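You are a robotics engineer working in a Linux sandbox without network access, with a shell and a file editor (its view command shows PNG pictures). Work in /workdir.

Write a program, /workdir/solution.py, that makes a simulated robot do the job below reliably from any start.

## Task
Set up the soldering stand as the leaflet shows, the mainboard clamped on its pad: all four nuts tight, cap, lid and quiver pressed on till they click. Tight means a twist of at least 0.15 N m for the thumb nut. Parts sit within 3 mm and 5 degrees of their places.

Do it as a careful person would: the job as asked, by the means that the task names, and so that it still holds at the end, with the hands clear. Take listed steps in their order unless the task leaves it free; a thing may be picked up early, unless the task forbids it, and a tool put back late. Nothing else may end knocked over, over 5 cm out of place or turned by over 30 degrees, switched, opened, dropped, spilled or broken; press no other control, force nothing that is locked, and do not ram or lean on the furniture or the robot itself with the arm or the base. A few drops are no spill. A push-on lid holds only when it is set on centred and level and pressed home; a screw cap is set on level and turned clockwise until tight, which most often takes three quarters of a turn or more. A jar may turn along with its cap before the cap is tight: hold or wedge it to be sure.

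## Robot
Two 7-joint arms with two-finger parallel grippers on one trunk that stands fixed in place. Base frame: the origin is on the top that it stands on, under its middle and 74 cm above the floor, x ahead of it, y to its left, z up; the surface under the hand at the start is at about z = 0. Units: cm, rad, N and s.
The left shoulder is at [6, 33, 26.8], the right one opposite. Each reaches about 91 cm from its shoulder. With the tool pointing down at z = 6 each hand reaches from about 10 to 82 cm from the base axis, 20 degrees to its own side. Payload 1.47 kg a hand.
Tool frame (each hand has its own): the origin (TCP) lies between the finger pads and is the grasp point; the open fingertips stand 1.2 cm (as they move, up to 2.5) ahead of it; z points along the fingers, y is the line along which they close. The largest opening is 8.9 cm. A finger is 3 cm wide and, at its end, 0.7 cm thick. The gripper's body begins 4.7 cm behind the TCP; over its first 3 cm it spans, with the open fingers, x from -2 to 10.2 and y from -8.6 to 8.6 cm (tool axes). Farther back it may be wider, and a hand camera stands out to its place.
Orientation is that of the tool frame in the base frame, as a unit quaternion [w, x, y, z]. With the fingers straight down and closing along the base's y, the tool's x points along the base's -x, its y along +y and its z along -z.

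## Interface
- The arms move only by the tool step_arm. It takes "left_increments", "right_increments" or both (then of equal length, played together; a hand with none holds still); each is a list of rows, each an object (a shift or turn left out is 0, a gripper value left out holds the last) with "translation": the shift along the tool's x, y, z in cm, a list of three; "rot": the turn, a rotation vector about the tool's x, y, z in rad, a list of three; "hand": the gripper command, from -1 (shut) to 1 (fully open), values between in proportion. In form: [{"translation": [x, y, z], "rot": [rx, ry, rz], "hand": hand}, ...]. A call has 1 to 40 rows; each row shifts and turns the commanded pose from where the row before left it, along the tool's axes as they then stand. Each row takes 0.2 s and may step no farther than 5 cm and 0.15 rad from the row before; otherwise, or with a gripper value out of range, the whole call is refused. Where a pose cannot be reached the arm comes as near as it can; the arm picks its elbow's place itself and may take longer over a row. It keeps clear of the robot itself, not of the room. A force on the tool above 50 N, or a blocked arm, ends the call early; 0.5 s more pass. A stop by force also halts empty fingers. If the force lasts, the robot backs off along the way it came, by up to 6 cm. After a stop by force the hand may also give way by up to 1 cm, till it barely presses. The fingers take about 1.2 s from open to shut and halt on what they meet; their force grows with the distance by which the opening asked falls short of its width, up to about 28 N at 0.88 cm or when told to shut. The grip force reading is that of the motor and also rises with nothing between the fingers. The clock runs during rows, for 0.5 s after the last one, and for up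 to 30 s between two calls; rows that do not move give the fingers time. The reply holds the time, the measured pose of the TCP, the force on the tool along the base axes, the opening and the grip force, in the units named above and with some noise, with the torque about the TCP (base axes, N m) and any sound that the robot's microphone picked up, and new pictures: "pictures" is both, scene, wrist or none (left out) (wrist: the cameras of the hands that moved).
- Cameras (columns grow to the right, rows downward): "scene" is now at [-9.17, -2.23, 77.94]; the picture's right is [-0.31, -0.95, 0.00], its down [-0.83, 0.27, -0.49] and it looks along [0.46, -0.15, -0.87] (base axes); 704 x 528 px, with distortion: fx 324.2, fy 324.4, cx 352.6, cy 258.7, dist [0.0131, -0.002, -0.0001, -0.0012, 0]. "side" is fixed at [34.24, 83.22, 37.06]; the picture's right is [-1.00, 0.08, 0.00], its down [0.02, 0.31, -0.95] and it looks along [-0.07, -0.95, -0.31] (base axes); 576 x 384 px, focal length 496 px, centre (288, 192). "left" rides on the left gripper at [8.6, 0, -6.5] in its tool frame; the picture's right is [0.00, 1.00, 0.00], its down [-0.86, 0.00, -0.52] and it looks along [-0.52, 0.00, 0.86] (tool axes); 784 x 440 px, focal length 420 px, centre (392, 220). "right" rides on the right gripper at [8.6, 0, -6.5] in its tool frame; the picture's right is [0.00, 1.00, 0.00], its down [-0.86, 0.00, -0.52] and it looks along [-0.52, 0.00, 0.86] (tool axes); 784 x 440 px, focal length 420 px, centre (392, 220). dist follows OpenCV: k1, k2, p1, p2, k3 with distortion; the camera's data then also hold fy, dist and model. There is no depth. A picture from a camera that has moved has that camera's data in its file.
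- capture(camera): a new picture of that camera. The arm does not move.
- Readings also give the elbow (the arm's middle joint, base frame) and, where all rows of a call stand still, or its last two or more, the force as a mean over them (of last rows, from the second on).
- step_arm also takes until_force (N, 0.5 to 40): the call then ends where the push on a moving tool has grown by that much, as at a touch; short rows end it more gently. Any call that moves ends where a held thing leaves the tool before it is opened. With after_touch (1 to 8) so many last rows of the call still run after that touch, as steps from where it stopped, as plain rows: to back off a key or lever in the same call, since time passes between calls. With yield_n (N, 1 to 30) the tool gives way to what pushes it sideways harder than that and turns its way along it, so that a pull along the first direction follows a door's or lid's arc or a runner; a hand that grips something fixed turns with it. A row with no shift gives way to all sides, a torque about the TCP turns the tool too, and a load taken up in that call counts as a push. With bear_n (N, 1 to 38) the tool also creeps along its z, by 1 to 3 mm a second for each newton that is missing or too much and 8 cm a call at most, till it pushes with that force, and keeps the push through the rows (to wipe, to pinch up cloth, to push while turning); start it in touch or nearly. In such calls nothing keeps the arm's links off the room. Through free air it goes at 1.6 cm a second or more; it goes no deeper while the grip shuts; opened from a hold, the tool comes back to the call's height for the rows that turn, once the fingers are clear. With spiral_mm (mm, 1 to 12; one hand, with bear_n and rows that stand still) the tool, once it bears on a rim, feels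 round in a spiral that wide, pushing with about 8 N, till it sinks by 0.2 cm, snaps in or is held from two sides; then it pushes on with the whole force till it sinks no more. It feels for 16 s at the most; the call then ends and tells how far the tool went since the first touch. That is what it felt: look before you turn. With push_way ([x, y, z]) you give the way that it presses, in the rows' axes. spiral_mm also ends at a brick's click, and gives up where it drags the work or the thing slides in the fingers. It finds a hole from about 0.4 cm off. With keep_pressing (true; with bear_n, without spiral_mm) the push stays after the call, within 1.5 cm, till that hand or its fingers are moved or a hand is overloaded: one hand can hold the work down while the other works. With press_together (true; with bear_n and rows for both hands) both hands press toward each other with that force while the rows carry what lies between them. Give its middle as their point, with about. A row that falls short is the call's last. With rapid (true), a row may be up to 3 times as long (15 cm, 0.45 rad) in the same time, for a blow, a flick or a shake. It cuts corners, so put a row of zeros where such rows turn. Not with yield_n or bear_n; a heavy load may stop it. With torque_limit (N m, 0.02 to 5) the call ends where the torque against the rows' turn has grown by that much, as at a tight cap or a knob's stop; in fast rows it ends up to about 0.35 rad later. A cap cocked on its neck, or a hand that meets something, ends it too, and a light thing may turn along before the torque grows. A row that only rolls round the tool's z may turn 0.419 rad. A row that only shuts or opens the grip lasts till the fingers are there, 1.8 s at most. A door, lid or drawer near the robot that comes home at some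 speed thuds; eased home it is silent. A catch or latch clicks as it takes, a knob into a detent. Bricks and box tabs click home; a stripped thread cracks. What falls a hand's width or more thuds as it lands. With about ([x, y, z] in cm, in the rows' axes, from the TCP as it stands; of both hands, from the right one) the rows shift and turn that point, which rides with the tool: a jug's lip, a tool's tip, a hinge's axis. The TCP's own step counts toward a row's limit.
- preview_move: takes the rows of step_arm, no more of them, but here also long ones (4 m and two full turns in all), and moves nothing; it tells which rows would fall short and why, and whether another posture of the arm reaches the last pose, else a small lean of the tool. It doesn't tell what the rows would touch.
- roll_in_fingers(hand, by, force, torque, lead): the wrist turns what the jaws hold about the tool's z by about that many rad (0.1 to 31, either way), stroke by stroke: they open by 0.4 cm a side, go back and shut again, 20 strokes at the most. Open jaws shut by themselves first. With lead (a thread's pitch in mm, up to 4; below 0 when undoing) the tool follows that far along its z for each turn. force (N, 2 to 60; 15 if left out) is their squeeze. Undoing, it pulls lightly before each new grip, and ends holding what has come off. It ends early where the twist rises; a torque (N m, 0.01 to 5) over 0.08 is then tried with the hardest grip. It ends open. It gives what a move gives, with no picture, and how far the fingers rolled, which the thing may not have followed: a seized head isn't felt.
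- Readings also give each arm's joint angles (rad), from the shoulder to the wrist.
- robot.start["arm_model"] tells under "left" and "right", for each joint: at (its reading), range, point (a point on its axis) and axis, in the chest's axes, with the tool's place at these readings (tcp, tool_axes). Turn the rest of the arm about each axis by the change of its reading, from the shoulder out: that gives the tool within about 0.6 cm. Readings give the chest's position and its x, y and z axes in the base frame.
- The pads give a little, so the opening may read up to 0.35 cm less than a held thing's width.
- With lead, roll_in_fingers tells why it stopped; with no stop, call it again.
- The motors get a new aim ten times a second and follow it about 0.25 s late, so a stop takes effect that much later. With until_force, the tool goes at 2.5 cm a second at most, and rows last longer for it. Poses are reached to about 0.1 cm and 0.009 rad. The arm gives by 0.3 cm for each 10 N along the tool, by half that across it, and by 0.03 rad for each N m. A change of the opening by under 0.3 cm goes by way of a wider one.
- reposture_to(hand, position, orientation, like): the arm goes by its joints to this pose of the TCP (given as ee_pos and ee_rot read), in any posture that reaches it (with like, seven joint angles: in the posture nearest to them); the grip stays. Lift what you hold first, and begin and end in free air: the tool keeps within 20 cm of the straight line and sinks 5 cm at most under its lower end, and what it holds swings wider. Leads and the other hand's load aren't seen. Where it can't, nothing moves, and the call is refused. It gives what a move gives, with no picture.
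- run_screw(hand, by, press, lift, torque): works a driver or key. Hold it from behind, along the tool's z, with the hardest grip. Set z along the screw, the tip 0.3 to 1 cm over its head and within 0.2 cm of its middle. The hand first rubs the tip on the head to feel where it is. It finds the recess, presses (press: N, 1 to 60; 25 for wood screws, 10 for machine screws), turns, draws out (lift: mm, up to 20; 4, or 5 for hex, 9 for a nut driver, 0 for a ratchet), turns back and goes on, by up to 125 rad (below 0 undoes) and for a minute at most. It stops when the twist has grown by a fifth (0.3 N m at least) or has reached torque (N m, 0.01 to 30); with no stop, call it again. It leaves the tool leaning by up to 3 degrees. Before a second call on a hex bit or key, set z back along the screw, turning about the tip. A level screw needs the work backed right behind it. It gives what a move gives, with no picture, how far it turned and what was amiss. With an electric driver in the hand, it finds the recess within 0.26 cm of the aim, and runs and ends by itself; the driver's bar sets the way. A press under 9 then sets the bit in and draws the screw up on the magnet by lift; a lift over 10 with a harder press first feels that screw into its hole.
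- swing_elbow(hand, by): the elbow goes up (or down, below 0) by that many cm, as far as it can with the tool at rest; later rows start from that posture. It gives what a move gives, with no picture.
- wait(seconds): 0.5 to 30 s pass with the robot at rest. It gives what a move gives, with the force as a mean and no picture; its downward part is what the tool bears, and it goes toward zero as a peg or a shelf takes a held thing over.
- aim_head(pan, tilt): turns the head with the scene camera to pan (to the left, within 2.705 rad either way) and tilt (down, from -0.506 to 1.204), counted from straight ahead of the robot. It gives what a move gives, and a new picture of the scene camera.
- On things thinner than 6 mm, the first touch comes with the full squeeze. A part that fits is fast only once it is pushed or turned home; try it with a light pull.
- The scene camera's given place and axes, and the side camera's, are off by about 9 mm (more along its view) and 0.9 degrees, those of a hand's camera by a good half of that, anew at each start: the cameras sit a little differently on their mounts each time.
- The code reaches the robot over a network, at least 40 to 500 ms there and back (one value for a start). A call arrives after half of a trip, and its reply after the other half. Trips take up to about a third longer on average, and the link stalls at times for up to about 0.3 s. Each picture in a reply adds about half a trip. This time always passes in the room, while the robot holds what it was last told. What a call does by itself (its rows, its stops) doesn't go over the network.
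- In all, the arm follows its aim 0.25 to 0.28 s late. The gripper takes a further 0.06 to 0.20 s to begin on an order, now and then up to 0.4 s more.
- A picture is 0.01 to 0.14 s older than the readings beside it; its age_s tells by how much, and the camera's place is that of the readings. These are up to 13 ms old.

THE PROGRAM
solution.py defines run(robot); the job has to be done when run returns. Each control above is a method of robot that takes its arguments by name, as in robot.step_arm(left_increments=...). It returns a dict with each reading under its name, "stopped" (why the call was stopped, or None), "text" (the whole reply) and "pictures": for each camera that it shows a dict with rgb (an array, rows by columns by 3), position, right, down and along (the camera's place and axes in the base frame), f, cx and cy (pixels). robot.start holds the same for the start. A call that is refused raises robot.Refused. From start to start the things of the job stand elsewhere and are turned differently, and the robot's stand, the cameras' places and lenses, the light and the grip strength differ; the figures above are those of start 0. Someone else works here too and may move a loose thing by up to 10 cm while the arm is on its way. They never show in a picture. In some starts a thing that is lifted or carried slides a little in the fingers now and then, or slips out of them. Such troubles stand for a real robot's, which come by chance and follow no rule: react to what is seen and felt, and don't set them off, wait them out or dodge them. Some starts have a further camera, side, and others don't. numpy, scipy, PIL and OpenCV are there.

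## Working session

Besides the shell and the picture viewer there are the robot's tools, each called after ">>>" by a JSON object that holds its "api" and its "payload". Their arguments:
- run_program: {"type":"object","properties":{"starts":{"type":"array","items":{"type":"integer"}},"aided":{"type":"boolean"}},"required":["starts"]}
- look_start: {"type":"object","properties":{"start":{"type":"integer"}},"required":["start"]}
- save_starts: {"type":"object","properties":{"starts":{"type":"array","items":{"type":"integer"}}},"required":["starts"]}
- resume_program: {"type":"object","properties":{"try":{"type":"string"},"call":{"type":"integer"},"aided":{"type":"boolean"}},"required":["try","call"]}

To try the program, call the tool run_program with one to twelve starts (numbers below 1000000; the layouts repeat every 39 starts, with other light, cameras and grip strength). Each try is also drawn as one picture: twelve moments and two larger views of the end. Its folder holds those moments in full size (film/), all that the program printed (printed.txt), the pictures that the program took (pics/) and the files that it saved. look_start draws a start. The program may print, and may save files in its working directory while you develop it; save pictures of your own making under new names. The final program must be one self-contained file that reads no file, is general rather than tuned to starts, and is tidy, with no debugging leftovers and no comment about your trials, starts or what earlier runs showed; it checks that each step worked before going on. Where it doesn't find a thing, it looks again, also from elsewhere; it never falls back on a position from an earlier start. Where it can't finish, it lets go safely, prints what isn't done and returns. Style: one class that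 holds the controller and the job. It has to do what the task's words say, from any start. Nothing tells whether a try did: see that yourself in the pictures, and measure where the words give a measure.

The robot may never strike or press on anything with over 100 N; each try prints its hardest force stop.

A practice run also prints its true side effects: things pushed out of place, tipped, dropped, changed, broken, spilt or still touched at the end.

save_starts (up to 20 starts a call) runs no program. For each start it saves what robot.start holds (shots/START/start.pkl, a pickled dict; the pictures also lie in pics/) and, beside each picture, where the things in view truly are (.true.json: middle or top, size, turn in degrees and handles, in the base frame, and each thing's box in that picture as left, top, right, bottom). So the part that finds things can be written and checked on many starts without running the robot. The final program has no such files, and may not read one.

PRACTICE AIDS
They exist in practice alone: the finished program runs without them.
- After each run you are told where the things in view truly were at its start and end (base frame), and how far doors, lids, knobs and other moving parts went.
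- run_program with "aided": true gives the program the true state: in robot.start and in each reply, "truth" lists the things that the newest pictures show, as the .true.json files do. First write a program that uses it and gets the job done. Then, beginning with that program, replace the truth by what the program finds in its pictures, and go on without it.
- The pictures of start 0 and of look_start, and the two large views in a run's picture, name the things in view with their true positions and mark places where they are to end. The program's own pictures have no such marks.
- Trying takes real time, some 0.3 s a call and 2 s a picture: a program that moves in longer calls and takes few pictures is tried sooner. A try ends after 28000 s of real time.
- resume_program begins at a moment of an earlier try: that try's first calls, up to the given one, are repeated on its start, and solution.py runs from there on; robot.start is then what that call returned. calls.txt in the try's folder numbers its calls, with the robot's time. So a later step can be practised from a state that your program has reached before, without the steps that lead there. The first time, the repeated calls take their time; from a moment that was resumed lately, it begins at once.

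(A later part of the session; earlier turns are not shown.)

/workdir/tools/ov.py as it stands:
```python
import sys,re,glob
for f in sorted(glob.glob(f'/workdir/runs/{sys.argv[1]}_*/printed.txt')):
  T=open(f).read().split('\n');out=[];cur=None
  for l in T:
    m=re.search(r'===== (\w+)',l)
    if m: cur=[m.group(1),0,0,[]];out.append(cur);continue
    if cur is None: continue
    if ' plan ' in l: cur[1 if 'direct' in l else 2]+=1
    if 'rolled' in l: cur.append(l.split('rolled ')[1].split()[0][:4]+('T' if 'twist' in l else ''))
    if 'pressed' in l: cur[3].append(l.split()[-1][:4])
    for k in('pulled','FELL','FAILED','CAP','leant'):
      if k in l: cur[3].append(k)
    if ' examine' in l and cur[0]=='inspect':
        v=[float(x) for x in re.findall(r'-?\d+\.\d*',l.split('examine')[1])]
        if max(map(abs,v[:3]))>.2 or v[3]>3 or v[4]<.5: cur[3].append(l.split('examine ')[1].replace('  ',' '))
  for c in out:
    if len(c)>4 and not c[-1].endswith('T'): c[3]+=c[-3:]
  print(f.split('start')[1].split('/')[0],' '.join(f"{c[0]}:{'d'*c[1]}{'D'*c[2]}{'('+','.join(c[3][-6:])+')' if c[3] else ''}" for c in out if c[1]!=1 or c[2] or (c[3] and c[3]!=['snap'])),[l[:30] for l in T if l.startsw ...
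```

>>> {"api": "run_program", "payload": {"starts": [247,254,262,267,268,269,271,234,235,237,249,261]}}

```text
start 247: the program ran to its end; ended at 1862 s after 580 calls; force stops 0; side effects: none; picture: runs/027_start247/film.png
truly, at the start (base frame, cm): soldering stand base middle [33.3, -2.0, 2.4], turned -90.0 degrees; small heat pad middle [29.9, 39.6, 0.8], turned -120.0 degrees; customer mainboard middle [27.6, 20.7, 1.5], turned -90.0 degrees; black spacer middle [52.6, 23.7, 0.7], turned 86.0 degrees; black spacer middle [49.0, 1.4, 0.5], turned -21.0 degrees; black spacer middle [49.3, 6.1, 0.5], turned -126.0 degrees; black spacer middle [44.8, 39.3, 0.5], turned 85.0 degrees; clamp bar middle [44.2, 25.5, 1.6], turned 0.0 degrees; clamp bar middle [48.8, 25.5, 1.6], turned 0.0 degrees; large solder reel middle [20.3, -14.2, 1.4], turned -158.0 degrees; sealed rosin tin middle [22.5, -30.7, 1.4], turned 172.0 degrees; brass wool pot middle [32.8, -27.6, 1.9], turned -49.0 degrees; tip wiper middle [48.0, -10.2, 0.7], turned 7.0 degrees; cordless iron middle [32.6, -40.4, 2.1], turned -104.0 degrees; thumb nut middle [12.8, 1.8, 0.7], turned -99.0 degrees; thumb nut middle [49.2, 11.8, 0.7], turned -86.0 degrees
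truly, at the end (base frame, cm): soldering stand base middle [33.3, -2.0, 2.4], turned -90.0 degrees; small heat pad middle [33.3, -0.5, 1.5], turned 90.0 degrees; customer mainboard middle [33.2, -0.7, 2.0], turned -89.0 degrees; black spacer middle [37.3, -3.3, 1.5], turned -74.0 degrees; black spacer middle [29.3, 2.3, 1.5], turned -120.0 degrees; black spacer middle [29.3, -3.4, 1.5], turned -37.0 degrees; black spacer middle [37.3, 2.2, 1.5], turned 20.0 degrees; clamp bar middle [33.2, 2.2, 2.3], turned 90.0 degrees; clamp bar middle [33.3, -3.3, 2.3], turned 90.0 degrees; large solder reel middle [36.5, 9.0, 2.4], turned -137.0 degrees; sealed rosin tin middle [29.6, 8.9, 1.9], turned 134.0 degrees; brass wool pot middle [36.7, -8.8, 2.4], turned -16.0 degrees; tip wiper middle [29.2, -9.0, 1.7], turned -90.0 degrees; cordless iron middle [32.7, -14.2, 10.7], turned -110.0 degrees; thumb nut middle [29.3, -3.3, 3.2], turned -150.0 degrees; thumb nut middle [29.3, 2.3, 3.2], turned -3.0 degrees

start 254: the program ran to its end; ended at 859 s after 250 calls; force stops 0; side effects: none; picture: runs/027_start254/film.png
truly, at the start (base frame, cm): soldering stand base middle [28.3, -37.0, 2.4], turned -90.0 degrees; small heat pad middle [18.1, 2.7, 0.8], turned -32.0 degrees; customer mainboard middle [22.3, -14.7, 1.5], turned -90.0 degrees; black spacer middle [16.1, -39.2, 0.5], turned -104.0 degrees; black spacer middle [44.1, -39.2, 0.5], turned 119.0 degrees; black spacer middle [28.1, 5.0, 0.5], turned 95.0 degrees; black spacer middle [15.4, -33.2, 0.5], turned 96.0 degrees; clamp bar middle [38.9, -9.9, 1.6], turned 0.0 degrees; clamp bar middle [43.5, -9.9, 1.6], turned 0.0 degrees; large solder reel middle [45.6, -63.9, 1.4],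 turned 50.0 degrees; sealed rosin tin middle [29.6, -70.8, 1.4], turned 83.0 degrees; brass wool pot middle [10.8, -67.9, 1.9], turned 94.0 degrees; tip wiper middle [42.4, -46.2, 0.7], turned -23.0 degrees; cordless iron middle [19.2, -76.0, 2.1], turned -100.0 degrees; thumb nut middle [39.3, -25.1, 0.7], turned 34.0 degrees; thumb nut middle [50.7, -7.0, 0.7], turned 64.0 degrees
truly, at the end (base frame, cm): soldering stand base middle [28.3, -37.0, 2.4], turned -90.0 degrees; small heat pad middle [28.3, -35.5, 1.5], turned 90.0 degrees; customer mainboard middle [28.2, -35.5, 2.0], turned -90.0 degrees; black spacer middle [32.3, -32.7, 1.5], turned -66.0 degrees; black spacer middle [24.3, -38.4, 1.5], turned -5.0 degrees; black spacer middle [13.1, -33.0, 0.5], turned 154.0 degrees; clamp bar middle [38.9, -9.9, 1.6], turned 0.0 degrees; clamp bar middle [43.5, -9.9, 1.6], turned 0.0 degrees; large solder reel middle [45.6, -63.9, 1.4], turned 50.0 degrees; sealed rosin tin middle [29.6, -70.8, 1.4], turned 83.0 degrees; brass wool pot middle [10.8, -67.9, 1.9], turned 94.0 degrees; tip wiper middle [42.4, -46.2, 0.7], turned -23.0 degrees; cordless iron middle [19.2, -76.0, 2.1], turned -100.0 degrees; thumb nut middle [39.3, -25.1, 0.7], turned 34.0 degrees; thumb nut middle [50.7, -7.0, 0.7], turned 64.0 degrees; thumb nut middle [39.7, 7.2, 0.7], turned 167.0 degrees

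start 262: the program ran to its end; ended at 1408 s after 496 calls; force stops 0; side effects: none; picture: runs/027_start262/film.png
truly, at the start (base frame, cm): soldering stand base middle [23.3, -22.0, 2.4], turned -90.0 degrees; small heat pad middle [37.5, 18.9, 0.8], turned 43.0 degrees; customer mainboard middle [17.6, 0.7, 1.5], turned -88.0 degrees; black spacer middle [20.4, 6.4, 1.0], turned 171.0 degrees; black spacer middle [37.7, -7.1, 0.5], turned -92.0 degrees; black spacer middle [24.1, -5.0, 0.7], turned -7.0 degrees; black spacer middle [39.7, -3.8, 0.8], turned -65.0 degrees; clamp bar middle [34.0, 6.1, 1.6], turned 2.0 degrees; clamp bar middle [38.6, 6.3, 1.6], turned 2.0 degrees; large solder reel middle [28.8, -64.6, 1.7], turned 97.0 degrees; sealed rosin tin middle [14.4, -45.9, 1.4], turned -93.0 degrees; brass wool pot middle [5.3, -17.4, 1.4], turned 138.0 degrees; tip wiper middle [36.2, -15.1, 0.7], turned 99.0 degrees; cordless iron middle [26.8, -59.6, 2.1], turned -88.0 degrees; thumb nut middle [46.6, 2.9, 0.7], turned -84.0 degrees; thumb nut middle [2.9, -11.0, 0.7], turned -170.0 degrees
truly, at the end (base frame, cm): soldering stand base middle [23.3, -22.0, 2.4], turned -90.0 degrees; small heat pad middle [23.3, -20.5, 1.5], turned -90.0 degrees; customer mainboard middle [23.2, -20.4, 2.0], turned -89.0 degrees; black spacer middle [19.3, -23.3, 1.5], turned 134.0 degrees; black spacer middle [19.3, -17.6, 1.5], turned -24.0 degrees; black spacer middle [27.3, -23.2, 1.5], turned 90.0 degrees; black spacer middle [27.3, -17.6, 1.5], turned -94.0 degrees; clamp bar middle [23.3, -17.6, 2.3], turned -90.0 degrees; clamp bar middle [23.2, -23.3, 2.3], turned -90.0 degrees; large solder reel middle [28.8, -64.6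, 1.7], turned 97.0 degrees; sealed rosin tin middle [14.4, -45.9, 1.4], turned -93.0 degrees; brass wool pot middle [5.3, -17.4, 1.4], turned 138.0 degrees; tip wiper middle [36.2, -15.1, 0.7], turned 99.0 degrees; cordless iron middle [26.8, -59.6, 2.1], turned -88.0 degrees; thumb nut middle [19.3, -17.7, 3.2], turned 103.0 degrees; thumb nut middle [49.0, 22.1, 0.7], turned -111.0 degrees

start 267: the program ran to its end; ended at 1978 s after 603 calls; force stops 0; side effects: none; picture: runs/027_start267/film.png
truly, at the start (base frame, cm): soldering stand base middle [33.1, -11.4, 2.4], turned -89.0 degrees; small heat pad middle [30.2, 33.4, 0.5], turned 138.0 degrees; customer mainboard middle [27.6, 10.7, 1.5], turned -90.0 degrees; black spacer middle [11.5, 12.0, 0.5], turned 11.0 degrees; black spacer middle [50.2, 0.8, 0.5], turned -60.0 degrees; black spacer middle [55.8, 15.4, 0.5], turned 101.0 degrees; black spacer middle [22.0, -0.7, 0.5], turned 156.0 degrees; clamp bar middle [44.2, 15.5, 1.6], turned 0.0 degrees; clamp bar middle [48.8, 15.5, 1.6], turned 0.0 degrees; large solder reel middle [51.0, -50.7, 1.8], turned 39.0 degrees; sealed rosin tin middle [45.8, -6.5, 0.9], turned -126.0 degrees; brass wool pot middle [34.6, -54.7, 1.4], turned 171.0 degrees; tip wiper middle [46.3, -28.2, 1.0], turned 49.0 degrees; cordless iron middle [36.7, -47.3, 2.1], turned -90.0 degrees; thumb nut middle [18.3, 4.4, 0.7], turned 72.0 degrees; thumb nut middle [55.4, 20.0, 0.7], turned -177.0 degrees
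truly, at the end (base frame, cm): soldering stand base middle [33.1, -11.4, 2.4], turned -89.0 degrees; small heat pad middle [33.1, -9.9, 1.5], turned 91.0 degrees; customer mainboard middle [32.9, -9.9, 2.0], turned -88.0 degrees; black spacer middle [37.0, -7.1, 1.5], turned -24.0 degrees; black spacer middle [37.1, -12.6, 1.5], turned 141.0 degrees; black spacer middle [29.0, -7.2, 1.5], turned -36.0 degrees; black spacer middle [29.1, -12.8, 1.5], turned 139.0 degrees; clamp bar middle [33.0, -7.2, 2.3], turned 92.0 degrees; clamp bar middle [33.2, -12.7, 2.3], turned 91.0 degrees; large solder reel middle [36.1, -0.4, 2.4], turned 159.0 degrees; sealed rosin tin middle [29.1, -0.5, 1.9], turned -113.0 degrees; brass wool pot middle [36.6, -18.1, 2.4], turned -121.0 degrees; tip wiper middle [29.2, -18.5, 1.7], turned 90.0 degrees; cordless iron middle [32.8, -23.6, 10.7], turned -95.0 degrees; thumb nut middle [37.1, -12.6, 3.2], turned -9.0 degrees; thumb nut middle [29.0, -7.2, 3.2], turned 119.0 degrees

start 268: the program ran to its end; ended at 1943 s after 601 calls; force stops 0; side effects: none; picture: runs/027_start268/film.png
truly, at the start (base frame, cm): soldering stand base middle [32.9, -3.4, 2.4], turned -91.0 degrees; small heat pad middle [39.9, 41.4, 0.5], turned 82.0 degrees; customer mainboard middle [27.6, 20.7, 1.5], turned -90.0 degrees; black spacer middle [40.4, 18.8, 1.0], turned 124.0 degrees; black spacer middle [43.2, 8.6, 0.5], turned -76.0 degrees; black spacer middle [32.6, 17.6, 1.0], turned 127.0 degrees; black spacer middle [12.3, 24.3, 0.5], turned -31.0 degrees; clamp bar middle [44.2, 25.5, 1.6], turned 0.0 degrees; clamp bar middle [48.8, 25.5, 1.6], turned 0.0 degrees; large solder reel middle [39.2, -49.7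, 1.4], turned -33.0 degrees; sealed rosin tin middle [16.3, -13.3, 0.9], turned 168.0 degrees; brass wool pot middle [39.2, -27.4, 1.9], turned -156.0 degrees; tip wiper middle [61.9, -31.1, 0.7], turned -92.0 degrees; cordless iron middle [36.7, -37.3, 2.1], turned -90.0 degrees; thumb nut middle [30.7, 31.3, 1.2], turned -29.0 degrees; thumb nut middle [9.9, 18.9, 0.7], turned 20.0 degrees
truly, at the end (base frame, cm): soldering stand base middle [32.8, -3.3, 2.4], turned -91.0 degrees; small heat pad middle [32.8, -1.9, 1.5], turned -91.0 degrees; customer mainboard middle [32.7, -2.0, 2.0], turned -92.0 degrees; black spacer middle [36.8, -4.8, 1.5], turned 114.0 degrees; black spacer middle [28.9, 1.0, 1.5], turned -103.0 degrees; black spacer middle [28.8, -4.6, 1.5], turned 97.0 degrees; black spacer middle [36.9, 0.9, 1.5], turned -89.0 degrees; clamp bar middle [32.8, -4.7, 2.3], turned 89.0 degrees; clamp bar middle [33.0, 1.0, 2.3], turned 90.0 degrees; large solder reel middle [36.2, 7.6, 2.4], turned 53.0 degrees; sealed rosin tin middle [29.3, 7.7, 1.9], turned -166.0 degrees; brass wool pot middle [36.1, -10.2, 2.4], turned -122.0 degrees; tip wiper middle [28.6, -10.2, 1.7], turned 89.0 degrees; cordless iron middle [32.0, -15.5, 10.7], turned -97.0 degrees; thumb nut middle [36.9, 0.9, 3.2], turned 148.0 degrees; thumb nut middle [28.8, -4.5, 3.2], turned -17.0 degrees

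start 269: the program ran to its end; ended at 655 s after 258 calls; force stops 0; side effects: none; picture: runs/027_start269/film.png
truly, at the start (base frame, cm): soldering stand base middle [33.3, -12.0, 2.4], turned -90.0 degrees; small heat pad middle [14.6, -8.3, 0.5], turned 41.0 degrees; customer mainboard middle [27.6, 10.7, 1.5], turned -90.0 degrees; black spacer middle [40.4, 12.7, 1.0], turned -122.0 degrees; black spacer middle [43.8, -4.0, 0.5], turned 51.0 degrees; black spacer middle [33.3, 22.2, 1.0], turned -69.0 degrees; black spacer middle [39.4, 31.5, 0.5], turned 94.0 degrees; clamp bar middle [44.2, 15.5, 1.6], turned 0.0 degrees; clamp bar middle [48.8, 15.5, 1.6], turned 0.0 degrees; large solder reel middle [24.1, -32.4, 1.9], turned -157.0 degrees; sealed rosin tin middle [46.6, -11.1, 0.9], turned 34.0 degrees; brass wool pot middle [35.4, -55.8, 1.4], turned 139.0 degrees; tip wiper middle [46.1, -19.8, 0.7], turned 54.0 degrees; cordless iron middle [30.5, -45.7, 2.1], turned -89.0 degrees; thumb nut middle [12.0, 23.7, 0.7], turned 30.0 degrees; thumb nut middle [24.9, 32.7, 0.7], turned 80.0 degrees
truly, at the end (base frame, cm): soldering stand base middle [33.3, -12.0, 2.4], turned -90.0 degrees; small heat pad middle [33.3, -10.6, 1.5], turned 90.0 degrees; customer mainboard middle [33.2, -10.6, 2.0], turned -89.0 degrees; black spacer middle [29.3, -13.3, 1.5], turned 140.0 degrees; black spacer middle [29.3, -7.7, 1.5], turned 68.0 degrees; black spacer middle [37.3, -13.3, 1.5], turned -130.0 degrees; black spacer middle [37.3, -7.7, 1.5], turned 39.0 degrees; clamp bar middle [33.2, -7.8, 2.3], turned 90.0 degrees; clamp bar middle [48.8, 15.5, 1.6], turned 0.0 degrees; large solder reel middle [24.1, -32.4, 1.9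], turned -157.0 degrees; sealed rosin tin middle [46.6, -11.1, 0.9], turned 34.0 degrees; brass wool pot middle [35.4, -55.8, 1.4], turned 139.0 degrees; tip wiper middle [46.1, -19.8, 0.7], turned 54.0 degrees; cordless iron middle [30.5, -45.7, 2.1], turned -89.0 degrees; thumb nut middle [12.0, 23.7, 0.7], turned 30.0 degrees; thumb nut middle [24.9, 32.7, 0.7], turned 80.0 degrees

start 271: the program ran to its end; ended at 2028 s after 644 calls; force stops 0; side effects: none; picture: runs/027_start271/film.png
truly, at the start (base frame, cm): soldering stand base middle [34.2, 8.0, 2.4], turned -89.0 degrees; small heat pad middle [32.9, 42.1, 1.0], turned -66.0 degrees; customer mainboard middle [27.6, 30.7, 1.5], turned -90.0 degrees; black spacer middle [33.3, 54.3, 0.5], turned -123.0 degrees; black spacer middle [45.3, 5.0, 0.5], turned 45.0 degrees; black spacer middle [56.1, 39.8, 0.5], turned 10.0 degrees; black spacer middle [46.1, 0.8, 0.5], turned -180.0 degrees; clamp bar middle [44.2, 35.5, 1.6], turned 0.0 degrees; clamp bar middle [48.8, 35.5, 1.6], turned 0.0 degrees; large solder reel middle [47.0, -16.8, 1.8], turned 175.0 degrees; sealed rosin tin middle [18.8, -17.6, 1.1], turned 64.0 degrees; brass wool pot middle [43.3, -36.8, 1.9], turned 169.0 degrees; tip wiper middle [23.9, -35.8, 1.0], turned 95.0 degrees; cordless iron middle [30.9, -32.2, 2.1], turned -102.0 degrees; thumb nut middle [16.3, 11.3, 0.7], turned -63.0 degrees; thumb nut middle [26.1, 52.2, 0.7], turned -169.0 degrees
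truly, at the end (base frame, cm): soldering stand base middle [34.2, 8.0, 2.4], turned -89.0 degrees; small heat pad middle [34.1, 9.5, 1.5], turned -89.0 degrees; customer mainboard middle [34.0, 9.4, 2.0], turned -89.0 degrees; black spacer middle [30.2, 6.7, 1.5], turned 162.0 degrees; black spacer middle [38.1, 12.4, 1.5], turned 8.0 degrees; black spacer middle [38.2, 6.8, 1.5], turned -104.0 degrees; black spacer middle [30.1, 12.2, 1.5], turned -163.0 degrees; clamp bar middle [34.2, 6.7, 2.3], turned -89.0 degrees; clamp bar middle [34.1, 12.3, 2.3], turned -89.0 degrees; large solder reel middle [37.1, 19.0, 2.4], turned 153.0 degrees; sealed rosin tin middle [30.1, 18.9, 1.9], turned -143.0 degrees; brass wool pot middle [37.7, 1.4, 2.4], turned -139.0 degrees; tip wiper middle [30.4, 1.0, 1.7], turned -89.0 degrees; cordless iron middle [33.9, -4.2, 10.7], turned -111.0 degrees; thumb nut middle [38.2, 6.8, 3.2], turned -113.0 degrees; thumb nut middle [30.2, 6.6, 3.2], turned 87.0 degrees

start 234: the program ran to its end; ended at 1864 s after 575 calls; force stops 0; side effects: none; picture: runs/027_start234/film.png
truly, at the start (base frame, cm): soldering stand base middle [33.3, -17.0, 2.4], turned -90.0 degrees; small heat pad middle [24.7, 29.1, 0.5], turned 136.0 degrees; customer mainboard middle [27.6, 5.7, 1.5], turned -90.0 degrees; black spacer middle [10.5, -9.6, 0.5], turned -41.0 degrees; black spacer middle [15.9, 6.8, 0.5], turned 5.0 degrees; black spacer middle [36.2, 21.5, 0.5], turned 85.0 degrees; black spacer middle [30.5, 14.3, 1.0], turned -20.0 degrees; clamp bar middle [44.2, 10.5, 1.6], turned 0.0 degrees; clamp bar middle [48.8, 10.5, 1.6], turned 0.0 degrees; large solder reel middle [45.3, -37.2, 1.9], turned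 -95.0 degrees; sealed rosin tin middle [26.2, -40.1, 1.4], turned 110.0 degrees; brass wool pot middle [17.2, -10.6, 1.4], turned -174.0 degrees; tip wiper middle [17.4, -27.2, 0.7], turned -122.0 degrees; cordless iron middle [36.7, -52.3, 2.1], turned -90.0 degrees; thumb nut middle [35.9, 29.1, 0.7], turned 8.0 degrees; thumb nut middle [34.8, 9.2, 1.2], turned 146.0 degrees
truly, at the end (base frame, cm): soldering stand base middle [33.1, -17.0, 2.4], turned -90.0 degrees; small heat pad middle [33.2, -15.5, 1.5], turned 91.0 degrees; customer mainboard middle [33.1, -15.5, 2.0], turned -89.0 degrees; black spacer middle [29.2, -12.7, 1.5], turned -43.0 degrees; black spacer middle [29.2, -18.3, 1.5], turned -33.0 degrees; black spacer middle [37.1, -12.6, 1.5], turned 94.0 degrees; black spacer middle [37.2, -18.3, 1.5], turned -55.0 degrees; clamp bar middle [33.2, -18.2, 2.3], turned -89.0 degrees; clamp bar middle [33.2, -12.7, 2.3], turned 90.0 degrees; large solder reel middle [36.3, -6.0, 2.4], turned -27.0 degrees; sealed rosin tin middle [29.3, -5.9, 1.9], turned 175.0 degrees; brass wool pot middle [36.6, -23.7, 2.4], turned 139.0 degrees; tip wiper middle [29.1, -24.0, 1.7], turned -89.0 degrees; cordless iron middle [32.7, -29.2, 10.7], turned -94.0 degrees; thumb nut middle [29.1, -12.7, 3.2], turned -92.0 degrees; thumb nut middle [37.2, -18.2, 3.2], turned 114.0 degrees

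start 235: the program ran to its end; ended at 1946 s after 582 calls; force stops 0; side effects: none; picture: runs/027_start235/film.png
truly, at the start (base frame, cm): soldering stand base middle [33.3, -2.0, 2.4], turned -90.0 degrees; small heat pad middle [27.6, 42.9, 0.5], turned 148.0 degrees; customer mainboard middle [27.6, 20.7, 1.5], turned -90.0 degrees; black spacer middle [47.3, 2.3, 0.5], turned 14.0 degrees; black spacer middle [50.7, -1.2, 0.5], turned 64.0 degrees; black spacer middle [13.9, 7.4, 0.5], turned -171.0 degrees; black spacer middle [19.1, 30.7, 0.5], turned -11.0 degrees; clamp bar middle [44.2, 25.5, 1.6], turned 0.0 degrees; clamp bar middle [48.8, 25.5, 1.6], turned 0.0 degrees; large solder reel middle [47.7, -13.4, 1.4], turned -116.0 degrees; sealed rosin tin middle [12.2, -23.4, 0.9], turned -112.0 degrees; brass wool pot middle [22.9, -22.7, 1.9], turned -76.0 degrees; tip wiper middle [57.5, -31.8, 0.7], turned 56.0 degrees; cordless iron middle [36.7, -37.3, 2.1], turned -90.0 degrees; thumb nut middle [33.4, 19.6, 1.2], turned -60.0 degrees; thumb nut middle [27.9, 31.5, 1.2], turned 161.0 degrees
truly, at the end (base frame, cm): soldering stand base middle [33.2, -2.0, 2.4], turned -90.0 degrees; small heat pad middle [33.3, -0.4, 1.5], turned 90.0 degrees; customer mainboard middle [33.2, -0.5, 2.0], turned -88.0 degrees; black spacer middle [37.3, -3.2, 1.5], turned -21.0 degrees; black spacer middle [37.2, 2.3, 1.5], turned -157.0 degrees; black spacer middle [29.2, -3.3, 1.5], turned 169.0 degrees; black spacer middle [29.2, 2.2, 1.5], turned -11.0 degrees; clamp bar middle [33.3, -3.3, 2.3], turned 91.0 degrees; clamp bar middle [33.2, 2.3, 2.3], turned 91.0 degrees; large solder reel middle [36.4, 9.1, 2.4],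 turned 144.0 degrees; sealed rosin tin middle [29.4, 9.1, 1.9], turned -32.0 degrees; brass wool pot middle [36.7, -8.7, 2.4], turned -150.0 degrees; tip wiper middle [29.3, -9.0, 1.7], turned -90.0 degrees; cordless iron middle [32.8, -14.2, 10.7], turned -96.0 degrees; thumb nut middle [37.2, -3.2, 3.2], turned -99.0 degrees; thumb nut middle [37.2, 2.4, 3.2], turned 88.0 degrees

start 237: the program ran to its end; ended at 1892 s after 568 calls; force stops 0; side effects: none; picture: runs/027_start237/film.png
truly, at the start (base frame, cm): soldering stand base middle [33.3, -2.0, 2.4], turned -90.0 degrees; small heat pad middle [25.0, 33.3, 1.0], turned -54.0 degrees; customer mainboard middle [27.6, 20.7, 1.5], turned -90.0 degrees; black spacer middle [45.6, 12.5, 0.5], turned -38.0 degrees; black spacer middle [49.4, -0.4, 0.5], turned 5.0 degrees; black spacer middle [58.9, 29.9, 0.5], turned -107.0 degrees; black spacer middle [43.3, 39.4, 0.5], turned 16.0 degrees; clamp bar middle [44.2, 25.5, 1.6], turned 0.0 degrees; clamp bar middle [48.8, 25.5, 1.6], turned 0.0 degrees; large solder reel middle [32.6, -23.6, 1.9], turned -36.0 degrees; sealed rosin tin middle [45.3, -29.7, 1.4], turned -34.0 degrees; brass wool pot middle [53.9, -28.8, 1.4], turned -162.0 degrees; tip wiper middle [40.6, -23.3, 1.2], turned 166.0 degrees; cordless iron middle [36.7, -37.3, 2.1], turned -90.0 degrees; thumb nut middle [20.2, 4.0, 0.7], turned -148.0 degrees; thumb nut middle [32.9, 20.4, 1.2], turned -13.0 degrees
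truly, at the end (base frame, cm): soldering stand base middle [33.3, -2.0, 2.4], turned -90.0 degrees; small heat pad middle [33.3, -0.5, 1.5], turned -90.0 degrees; customer mainboard middle [33.2, -0.5, 2.0], turned -90.0 degrees; black spacer middle [37.3, -3.4, 1.5], turned -41.0 degrees; black spacer middle [29.3, -3.4, 1.5], turned 97.0 degrees; black spacer middle [29.3, 2.3, 1.5], turned -126.0 degrees; black spacer middle [37.3, 2.3, 1.5], turned -37.0 degrees; clamp bar middle [33.3, -3.3, 2.3], turned 89.0 degrees; clamp bar middle [33.2, 2.4, 2.3], turned 90.0 degrees; large solder reel middle [36.4, 9.0, 2.4], turned 3.0 degrees; sealed rosin tin middle [29.5, 9.1, 1.9], turned 20.0 degrees; brass wool pot middle [36.7, -8.7, 2.4], turned -33.0 degrees; tip wiper middle [29.3, -9.0, 1.7], turned -90.0 degrees; cordless iron middle [32.7, -14.2, 10.7], turned -97.0 degrees; thumb nut middle [37.3, -3.3, 3.2], turned 160.0 degrees; thumb nut middle [29.3, -3.3, 3.2], turned 176.0 degrees

start 249: the program ran to its end; ended at 1960 s after 615 calls; force stops 0; side effects: none; picture: runs/027_start249/film.png
truly, at the start (base frame, cm): soldering stand base middle [31.8, 8.7, 2.4], turned -88.0 degrees; small heat pad middle [58.4, 36.6, 0.5], turned -67.0 degrees; customer mainboard middle [27.6, 30.7, 1.5], turned -90.0 degrees; black spacer middle [7.4, 15.1, 0.5], turned -144.0 degrees; black spacer middle [17.1, 51.3, 0.5], turned 109.0 degrees; black spacer middle [12.8, 26.8, 0.5], turned 22.0 degrees; black spacer middle [44.1, 48.9, 0.5], turned 128.0 degrees; clamp bar middle [44.2, 35.5, 1.6], turned 0.0 degrees; clamp bar middle [48.8, 35.5, 1.6], turned 0.0 degrees; large solder reel middle [45.8, -4.4, 1.4], turned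 109.0 degrees; sealed rosin tin middle [38.5, -20.4, 1.4], turned 44.0 degrees; brass wool pot middle [25.9, -22.2, 1.9], turned 83.0 degrees; tip wiper middle [10.7, -4.8, 0.7], turned 39.0 degrees; cordless iron middle [36.7, -27.3, 2.1], turned -90.0 degrees; thumb nut middle [29.2, 48.3, 0.7], turned -156.0 degrees; thumb nut middle [46.0, 13.7, 0.7], turned -25.0 degrees
truly, at the end (base frame, cm): soldering stand base middle [31.8, 8.7, 2.4], turned -88.0 degrees; small heat pad middle [31.8, 10.2, 1.5], turned 93.0 degrees; customer mainboard middle [31.7, 10.2, 2.0], turned -87.0 degrees; black spacer middle [35.6, 13.2, 1.5], turned -151.0 degrees; black spacer middle [35.8, 7.6, 1.5], turned 29.0 degrees; black spacer middle [27.8, 7.2, 1.5], turned 30.0 degrees; black spacer middle [27.7, 12.8, 1.5], turned 71.0 degrees; clamp bar middle [31.9, 7.4, 2.3], turned -87.0 degrees; clamp bar middle [31.7, 13.0, 2.3], turned -88.0 degrees; large solder reel middle [34.6, 19.8, 2.4], turned 136.0 degrees; sealed rosin tin middle [27.6, 19.5, 1.9], turned 85.0 degrees; brass wool pot middle [35.5, 2.1, 2.4], turned 135.0 degrees; tip wiper middle [28.2, 1.5, 1.7], turned 92.0 degrees; cordless iron middle [31.8, -3.5, 10.7], turned -94.0 degrees; thumb nut middle [35.6, 13.1, 3.2], turned 116.0 degrees; thumb nut middle [27.9, 7.2, 3.2], turned -23.0 degrees

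start 261: the program ran to its end; ended at 2080 s after 596 calls; force stops 0; side effects: none; picture: runs/027_start261/film.png
truly, at the start (base frame, cm): soldering stand base middle [34.0, 7.4, 2.4], turned -90.0 degrees; small heat pad middle [22.7, 47.3, 1.0], turned 27.0 degrees; customer mainboard middle [21.3, 36.0, 1.5], turned -103.0 degrees; black spacer middle [45.4, 46.5, 0.7], turned -22.0 degrees; black spacer middle [53.7, 31.6, 0.5], turned 15.0 degrees; black spacer middle [44.8, 19.1, 0.5], turned 111.0 degrees; black spacer middle [34.5, 38.7, 1.0], turned 14.0 degrees; clamp bar middle [38.6, 36.9, 1.6], turned -13.0 degrees; clamp bar middle [43.1, 35.9, 1.6], turned -13.0 degrees; large solder reel middle [35.8, -13.3, 1.9], turned -5.0 degrees; sealed rosin tin middle [57.0, -19.4, 0.9], turned -92.0 degrees; brass wool pot middle [19.7, 9.0, 1.4], turned -87.0 degrees; tip wiper middle [48.2, -22.9, 1.2], turned 124.0 degrees; cordless iron middle [35.1, -26.5, 2.1], turned -90.0 degrees; thumb nut middle [52.6, 35.5, 0.7], turned 74.0 degrees; thumb nut middle [9.5, 15.4, 0.7], turned -127.0 degrees
truly, at the end (base frame, cm): soldering stand base middle [34.0, 7.4, 2.4], turned -90.0 degrees; small heat pad middle [34.1, 9.0, 1.5], turned -90.0 degrees; customer mainboard middle [34.0, 9.0, 2.0], turned -90.0 degrees; black spacer middle [30.1, 6.1, 1.5], turned -90.0 degrees; black spacer middle [30.1, 11.7, 1.5], turned -133.0 degrees; black spacer middle [38.0, 11.7, 1.5], turned 124.0 degrees; black spacer middle [38.1, 6.1, 1.5], turned -75.0 degrees; clamp bar middle [34.1, 6.1, 2.3], turned -90.0 degrees; clamp bar middle [34.1, 11.7, 2.3], turned -90.0 degrees; large solder reel middle [37.3, 18.4, 2.4],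 turned 17.0 degrees; sealed rosin tin middle [30.3, 18.5, 1.9], turned 48.0 degrees; brass wool pot middle [37.4, 0.6, 2.4], turned -117.0 degrees; tip wiper middle [30.1, 0.4, 1.7], turned -90.0 degrees; cordless iron middle [33.5, -4.7, 10.7], turned -98.0 degrees; thumb nut middle [38.1, 11.7, 3.2], turned 26.0 degrees; thumb nut middle [38.0, 6.1, 3.2], turned 175.0 degrees
```

```bash
cd /workdir; grep "FAILED\|RESULT\|FELL" runs/027_start*/printed.txt | cut -c1-200; python3 tools/ov.py 027 2>&1 | cut -c1-260 | head -60
```

```text
runs/027_start234/printed.txt:1864.0 #575 RESULT undone []
runs/027_start235/printed.txt:1945.9 #582 RESULT undone []
runs/027_start237/printed.txt:1892.3 #568 RESULT undone []
runs/027_start247/printed.txt:1861.8 #580 RESULT undone []
runs/027_start249/printed.txt:1713.1 #496 FELL pot [35.6  1.9  1.1] from 4.4
runs/027_start249/printed.txt:1959.9 #614 RESULT undone []
runs/027_start254/printed.txt:826.1 #249 FAILED 5 spacer 
runs/027_start254/printed.txt:859.0 #250 RESULT undone ['spacer', 'bar', 'bar', 'nut', 'nut', 'nut', 'nut', 'tin', 'reel', 'cap', 'wiper', 'pot', 'lid', 'quiver', 'iron']
runs/027_start261/printed.txt:2080.3 #596 RESULT undone []
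runs/027_start262/printed.txt:1404.4 #494 FAILED 10 nut 
runs/027_start262/printed.txt:1408.1 #496 RESULT undone ['nut', 'nut', 'tin', 'reel', 'cap', 'wiper', 'pot', 'lid', 'quiver', 'iron']
runs/027_start267/printed.txt:1977.6 #603 RESULT undone []
runs/027_start268/printed.txt:1942.9 #601 RESULT undone []
runs/027_start269/printed.txt:649.0 #257 FAILED 7 bar 
runs/027_start269/printed.txt:654.8 #258 RESULT undone ['bar', 'nut', 'nut', 'nut', 'nut', 'tin', 'reel', 'cap', 'wiper', 'pot', 'lid', 'quiver', 'iron']
runs/027_start271/printed.txt:2028.3 #644 RESULT undone []
234 15:dD inspect: ['The stand is set up.']
235 3:dd 12:dD inspect: ['The stand is set up.']
237 8:dD inspect: ['The stand is set up.']
247 5:dD 9:dD 17:d(None,snap) inspect:(iron [-0.22 -0.1  0.29] 1.2 0.62) ['The stand is set up.']
249 4:dD 11:dD 14:d(None,snap) 16:dd(FELL) inspect: ['The stand is set up.']
254 4:dDD 5:DDDDDDDD(FAILED) ['Not done: spacer, bar, bar, nu']
261 1:dd 3:dD inspect: ['The stand is set up.']
262 4:dD 10:DDDDDDD(FAILED) ['Not done: nut, nut, tin, reel,']
267 10:dD 14:dD(snap) inspect:(iron [-0.35 0.04 0.11] 0.5 0.71) ['The stand is set up.']
268 0:dd 3:dD 10:dD 17:d(None,snap) inspect: ['The stand is set up.']
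269 5:dd 7:DDDDDDDD(FAILED) ['Not done: bar, nut, nut, nut, ']
271 2:dd 9:dD 15:dD 17:dD(snap) inspect: ['The stand is set up.']
```

```bash
cd /workdir; sed -n '/===== 7 bar/,$p' runs/027_start269/printed.txt | cut -c1-220 | head -50; echo ------; sed -n '/===== 10 nut/,$p' runs/027_start262/printed.txt | cut -c1-220 | head -50; echo ------;  sed -n '/===== 4 spacer/,$p' runs/027_start254/printed.txt | cut -c1-220 | head -60
```

```text
524.0 #225 ===== 7 bar
529.4 #226 POSTURE None q[0.5, 0.07, -0.14, 2.22, 0.02, 0.84, 1.87] LIKE[0.36, 0.08, -0.0, 2.22, 0.0, 0.84, 1.88] pos[48.8, 16.7, 14.0] other[0.01, -0.5, -0.0, 1.65, -0.0, 2.0, 0.02]
536.7 #229 locate bar [48.71 15.53  1.36] 1 0.8
536.7 #229 plan bar
551.3 #232 POSTURE None q[0.28, 0.08, 0.13, 2.22, -0.01, 0.84, -1.85] LIKE[0.41, 0.08, -0.0, 2.22, 0.0, 0.84, -1.86] pos[48.0, 14.7, 14.0] other[0.01, -0.5, -0.0, 1.65, -0.0, 2.0, 0.02]
552.3 #233 locate bar [48.7  15.52  1.35] 0 0.81
552.3 #233 plan bar
566.9 #236 POSTURE None q[0.24, 0.08, 0.17, 2.22, -0.02, 0.84, -1.85] LIKE[0.41, 0.08, -0.0, 2.22, 0.0, 0.84, -1.86] pos[48.0, 14.6, 14.0] other[0.01, -0.5, -0.0, 1.65, -0.0, 2.0, 0.02]
567.9 #237 locate bar [48.7  15.52  1.32] 0 0.8
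567.9 #237 plan bar
583.7 #241 locate bar [48.71 15.52  1.31] 0 0.81
583.7 #241 plan bar
592.9 #242 POSTURE None q[0.48, 0.08, -0.12, 2.22, 0.01, 0.84, 1.87] LIKE[0.36, 0.08, -0.0, 2.22, 0.0, 0.84, 1.88] pos[48.8, 16.7, 14.0] other[0.01, -0.5, -0.0, 1.65, -0.0, 2.0, 0.02]
600.2 #245 locate bar [48.7  15.54  1.33] 0 0.79
600.2 #245 plan bar
615.8 #248 POSTURE None q[0.27, 0.08, 0.14, 2.22, -0.01, 0.84, -1.85] LIKE[0.41, 0.08, -0.0, 2.22, 0.0, 0.84, -1.86] pos[48.0, 14.7, 14.0] other[0.01, -0.5, -0.0, 1.65, -0.0, 2.0, 0.02]
616.8 #249 locate bar [48.71 15.5   1.32] 0 0.81
616.8 #249 plan bar
632.3 #252 POSTURE None q[0.23, 0.08, 0.18, 2.22, -0.02, 0.84, -1.84] LIKE[0.41, 0.08, -0.0, 2.22, 0.0, 0.84, -1.86] pos[48.0, 14.6, 14.0] other[0.01, -0.5, -0.0, 1.65, -0.0, 2.0, 0.02]
633.3 #253 locate bar [48.72 15.52  1.3 ] 0 0.82
633.3 #253 plan bar
649.0 #257 locate bar [48.71 15.52  1.33] 0 0.82
649.0 #257 plan bar
649.0 #257 FAILED 7 bar 
Not done: bar, nut, nut, nut, nut, tin, reel, cap, wiper, pot, lid, quiver, iron
654.8 #258 RESULT undone ['bar', 'nut', 'nut', 'nut', 'nut', 'tin', 'reel', 'cap', 'wiper', 'pot', 'lid', 'quiver', 'iron']
                                                                                                                                                                                                                            
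------
1021.7 #319 ===== 10 nut
1035.9 #327 POSTURE None q[1.15, -0.0, 0.28, 2.33, 0.35, 0.81, 1.44] LIKE[1.44, -0.0, -0.01, 2.33, 0.35, 0.81, 1.45] pos[8.1, -10.7, 14.0] other[0.0, -0.5, -0.0, 1.65, -0.0, 2.0, 0.87]
1036.8 #328 locate nut [  3.04 -11.06  -0.  ] 2 0.85
1036.8 #328 room [0.2 0.2 0.2 2.1 inf inf inf inf inf inf inf 1.7]
1073.1 #346 locate base [ 23.34 -21.98   0.04] 0 0.87
1092.3 #352 POSTURE None q[2.37, 0.11, -0.92, 2.31, 0.19, 0.52, 2.98] LIKE[2.48, 0.13, -1.03, 2.32, 0.23, 0.52, 2.95] pos[11.7, 16.4, 14.0] other[-0.02, -0.5, 0.01, 1.65, 0.01, 2.0, 1.44]
1093.2 #353 locate nut [10.88 19.88  0.02] 1 0.84
1093.2 #353 plan nut left detour 1.56 [-0.55  0.    2.95] lean 10 slants [10, 10] to [49. 14.  0.] 0 
1109.8 #358 POSTURE None q[2.28, -1.4, -1.02, 2.8, -0.85, 1.66, 1.04] LIKE[2.35, -1.51, -1.05, 2.79, -0.9, 1.76, 1.11] pos[14.1, 14.4, 14.0] other[-0.02, -0.5, 0.01, 1.65, 0.0, 2.0, 2.9]
1111.1 #359 follow nut [ 0.05 -0.01 -0.  ] -0.0 0.85
1118.8 #363 hold nut [-0.72  0.01  2.07] change [ 0.05  0.01 -0.  ] [ 0.001 -0.005 -0.   ] 0.87
1143.2 #376 POSTURE None q[1.2, 0.1, 0.09, 2.23, 0.59, 0.99, -2.1] LIKE[1.3, 0.1, -0.02, 2.23, 0.6, 0.99, -2.11] pos[9.1, -11.3, 14.0] other[-0.02, -0.5, 0.01, 1.65, 0.0, 2.0, 2.9]
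1150.9 #380 POSTURE None q[1.11, 0.0, 0.31, 2.33, 0.34, 0.82, 1.45] LIKE[1.44, -0.0, -0.02, 2.33, 0.35, 0.81, 1.45] pos[8.2, -10.7, 14.0] other[-0.02, -0.5, 0.01, 1.65, 0.0, 2.0, 2.9]
1151.8 #381 locate nut [  3.03 -11.03   0.02] 2 0.84
1151.8 #381 plan nut left detour 1.66 [-1.1   0.    2.66] lean 0 slants [0, 0] to [49. 22.  0.] 0 
1165.3 #386 follow nut [-0.01 -0.03 -0.  ] -0.0 0.71
1172.1 #389 hold nut [-1.29  0.01  1.78] change [-0.04  0.01  0.  ] [ 0.    0.01 -0.  ] 0.8
1201.2 #402 POSTURE None q[0.32, 0.1, 0.12, 2.19, -0.01, 0.85, -1.85] LIKE[0.44, 0.1, 0.0, 2.19, 0.0, 0.85, -1.86] pos[48.2, 13.1, 14.0] other[-0.02, -0.5, 0.01, 1.65, 0.01, 2.0, 2.9]
1202.1 #403 locate nut [48.96 14.03  0.08] 1 0.9
1202.1 #403 plan nut left detour 0.0 [0.   0.   2.66] lean 0 slants [0, 0] to [47. 18.  0.] 0 
1211.9 #407 follow nut [-0.01  0.02 -0.  ] -0.0 0.67
1218.8 #410 hold nut [-0.09  0.01  1.82] change [-0.04  0.01  0.  ] [ 0.     0.009 -0.   ] 0.84
1243.9 #422 locate nut [47.02 18.04  0.04] 2 0.92
1243.9 #422 plan nut left detour 0.0 [0.   0.   2.66] lean 0 slants [0, 0] to [51. 12.  0.] 0 
1253.9 #426 follow nut [ 0. -0. -0.] 0.0 0.65
1260.8 #429 hold nut [-0.2   0.01  1.82] change [-0.06  0.01  0.  ] [ 0.001  0.007 -0.   ] 0.84
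1286.0 #441 locate nut [51.07 11.99  0.03] 2 0.9
1286.0 #441 plan nut left detour 0.0 [0.   0.   2.66] lean 0 slants [0, 0] to [47. 16.  0.] 0 
1295.1 #444 follow nut [0.01 0.05 0.  ] -0.0 0.69
1302.0 #447 hold nut [0.04 0.01 1.73] change [-0.01  0.01  0.  ] [0.    0.006 0.   ] 0.83
1329.7 #460 locate nut [47.04 16.06  0.08] 1 0.92
1329.7 #460 plan nut left detour 0.0 [0.   0.   2.66] lean 0 slants [0, 0] to [52. 11.  0.] 0 
1339.8 #464 follow nut [ 0.   -0.02 -0.  ] -0.0 0.65
1347.7 #468 hold nut [-0.11  0.01  1.76] change [-0.16  0.01 -0.  ] [0.    0.003 0.   ] 0.81
1375.3 #481 locate nut [52.16 10.99  0.11] 2 0.91
1375.3 #481 plan nut left detour 0.0 [0.   0.   2.66] lean 0 slants [0, 0] to [48. 16.  0.] 0 
1385.7 #485 follow nut [-0.04  0.01 -0.  ] -0.0 0.7
1392.5 #488 hold nut [0.21 0.   1.85] change [0.11 0.   0.  ] [-0.     0.005  0.   ] 0.86
1404.4 #494 FAILED 10 nut 
Not done: nut, nut, tin, reel, cap, wiper, pot, lid, quiver, iron
1408.1 #496 RESULT undone ['nut', 'nut', 'tin', 'reel', 'cap', 'wiper', 'pot', 'lid', 'quiver', 'iron']
                                                                                                                                                                                                                            
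------
288.4 #130 ===== 4 spacer
308.4 #138 locate spacer [ 15.36 -33.32   0.12] 1 0.83
308.4 #138 plan spacer right detour 3.28 [0.65 0.   3.12] lean 30 slants [30, 30] to [34.   5.   0.1] 0 
334.3 #142 ODD step_arm approach<travel<hover_over<s None right hand out of reach, approached as far as the arm can: row 3 (row 3: the arm would meet the robot's body; short by 1.1 cm and 0.0 rad)
334.3 #142 plan spacer right detour 5.66 [-1.62  0.    2.47] lean 60 slants [60, 60] to [34.   5.   0.1] 0 
364.2 #147 ODD step_arm approach<travel<hover_over<s None right hand out of reach, approached as far as the arm can: row 3 (row 3: the arm would meet the robot's body; short by 1.0 cm and 0.0 rad)
364.2 #147 follow spacer [-0.05  0.02  0.  ] -0.0 0.77
365.8 #148 ODD step_arm lower<close_on<seize<attempt None right hand out of reach, approached as far as the arm can: row 4 (row 4: the arm would meet the robot's body; short by 0.6 cm and 0.0 rad)
378.0 #152 ODD step_arm let_go<seize<attempt<fill<_f None right hand out of reach, approached as far as the arm can: row 1 (row 1: the arm would meet the robot's body; short by 0.4 cm and 0.0 rad)
386.1 #156 POSTURE None q[0.85, 0.01, 0.22, 2.3, -0.01, 0.83, -1.87] LIKE[1.07, 0.01, -0.0, 2.3, -0.0, 0.83, -1.88] pos[26.9, 5.3, 14.0] other[-0.01, -0.5, 0.0, 1.65, 0.0, 2.0, 0.75]
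393.2 #159 POSTURE None q[0.8, 0.01, 0.22, 2.3, 0.0, 0.83, 1.85] LIKE[1.02, 0.01, -0.0, 2.3, -0.0, 0.83, 1.86] pos[28.8, 4.2, 14.0] other[-0.01, -0.5, 0.0, 1.65, 0.0, 2.0, 0.75]
394.1 #160 locate spacer [28.09  5.    0.07] 0 0.88
394.1 #160 plan spacer right direct 0.22 [0.   0.   2.77] lean 0 slants [0, 0] to [ 24.3 -38.4   1.1] 0 
400.5 #163 POSTURE None q[0.77, 0.02, 0.27, 2.29, -0.0, 0.84, 0.12] LIKE[1.04, 0.02, -0.0, 2.29, -0.0, 0.83, 0.11] pos[28.1, 5.0, 14.0] other[-0.01, -0.5, 0.0, 1.65, 0.0, 2.0, 0.75]
401.8 #164 follow spacer [-0.   -0.04  0.  ] -0.0 0.85
408.7 #167 hold spacer [-0.03  0.    2.21] change [-0.01  0.   -0.  ] [ 0.    -0.003  0.   ] 0.62
413.1 #169 POSTURE None q[0.54, -0.04, -0.0, 2.61, -0.48, 0.58, 0.57] LIKE[0.71, -0.04, -0.17, 2.61, -0.48, 0.58, 0.57] pos[39.6, -16.5, 7.4] other[-0.01, -0.5, 0.01, 1.65, 0.0, 2.0, 0.74]
418.8 #173 hold spacer [-0.03  0.    2.2 ] change [ 0.   -0.   -0.01] [ 0.    -0.002  0.   ] 0.76
418.8 #173 follow base [-0.01  0.03  0.01] -0.001 0.72
422.5 #175    short [ 0.05 -0.03  2.21] [0.1, -0.1, 0.1] nd): the force on the tool changed by as muc 
426.1 #176    short [ 0.05 -0.03  0.72] [0.6, 0.6, 1.1] and): the force on the tool changed by as mu 
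429.3 #178 follow spacer [ 0.04 -0.04 -0.  ] 0.0 0.72
429.3 #178 ===== 5 spacer
438.3 #181 POSTURE None q[-0.83, -0.11, -0.07, 2.56, 0.29, 1.56, -2.9] LIKE[-0.94, -0.11, 0.04, 2.56, 0.29, 1.56, -2.91] pos[21.9, -41.7, 14.0] other[-0.01, -0.5, 0.01, 1.65, 0.0, 2.0, 0.75]
450.7 #186 locate spacer [ 15.34 -33.3    0.12] 1 0.83
450.7 #186 plan spacer right detour 7.22 [0.65 0.   3.12] lean 30 slants [30, 30] to [34.   5.   0.1] 0 
476.3 #190 ODD step_arm approach<travel<hover_over<s None right hand out of reach, approached as far as the arm can: row 3 (row 3: the arm would meet the robot's body; short by 0.8 cm and 0.0 rad)
476.3 #190 follow spacer [-0.03  0.01 -0.  ] -0.0 0.85
477.4 #191 ODD step_arm lower<close_on<seize<attempt None right hand out of reach, approached as far as the arm can: row 1 (row 1: the arm would meet the robot's body; short by 0.4 cm and 0.0 rad)
514.8 #204 POSTURE None q[0.77, -0.11, 0.08, 2.56, -0.28, 1.56, 2.9] LIKE[0.9, -0.11, -0.04, 2.56, -0.29, 1.56, 2.91] pos[22.3, -25.1, 14.0] other[-0.01, -0.5, 0.01, 1.65, 0.0, 2.0, 0.75]
516.1 #205 locate spacer [ 14.83 -33.1    0.13] 0 0.81
516.1 #205 plan spacer right detour 10.14 [-1.42  0.    2.9 ] lean 60 slants [60, 60] to [34.   5.   0.1] 0 
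543.3 #208 POSTURE None q[0.38, -0.01, 0.3, 2.28, -0.22, 2.0, 0.02] LIKE[-0.13, -0.02, 0.82, 2.28, -0.21, 1.99, 0.01] pos[23.0, -26.2, 23.0] other[-0.01, -0.5, 0.01, 1.65, 0.0, 2.0, 0.75]
548.9 #210 ODD step_arm approach<travel<hover_over<s None right hand out of reach, approached as far as the arm can: row 3 (row 3: the arm would meet the robot's body; short by 1.1 cm and 0.0 rad)
548.9 #210 follow spacer [-0.02  0.01  0.  ] 0.0 0.75
550.5 #211 ODD step_arm lower<close_on<seize<attempt None right hand out of reach, approached as far as the arm can: row 4 (row 4: the arm would meet the robot's body; short by 0.4 cm and 0.0 rad)
565.9 #216 ODD step_arm let_go<seize<attempt<fill<_f None right hand out of reach, approached as far as the arm can: row 1 (row 1: the arm would meet the robot's body; short by 0.5 cm and 0.0 rad)
584.4 #224 locate spacer [ 13.88 -33.25   1.83] 92 0.13
584.4 #224     spacer [ 13.  -33.1   0.1] 1 0.73
584.4 #224     spacer [ 27.8 -19.3   0.2] 6 0.17
603.3 #229 locate spacer [ 13.07 -33.09   0.12] 1 0.73
603.3 #229 plan spacer
650.2 #233 locate spacer [ 13.06 -33.11   0.14] 1 0.74
650.2 #233 plan spacer
692.4 #237 locate spacer [ 13.07 -33.11   0.09] 1 0.73
692.4 #237 plan spacer
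732.6 #241 locate spacer [ 13.06 -33.1    0.1 ] 1 0.74
732.6 #241 plan spacer
779.2 #245 locate spacer [ 13.07 -33.11   0.12] 1 0.75
779.2 #245 plan spacer
826.1 #249 locate spacer [ 13.07 -33.14   0.08] 1 0.74
826.1 #249 plan spacer
826.1 #249 FAILED 5 spacer 
Not done: spacer, bar, bar, nut, nut, nut, nut, tin, reel, cap, wiper, pot, lid, quiver, iron
859.0 #250 RESULT undone ['spacer', 'bar', 'bar', 'nut', 'nut', 'nut', 'nut', 'tin', 'reel', 'cap', 'wiper', 'pot', 'lid', 'quiver', 'iron']
                                                                                                                                                                                                                            
```

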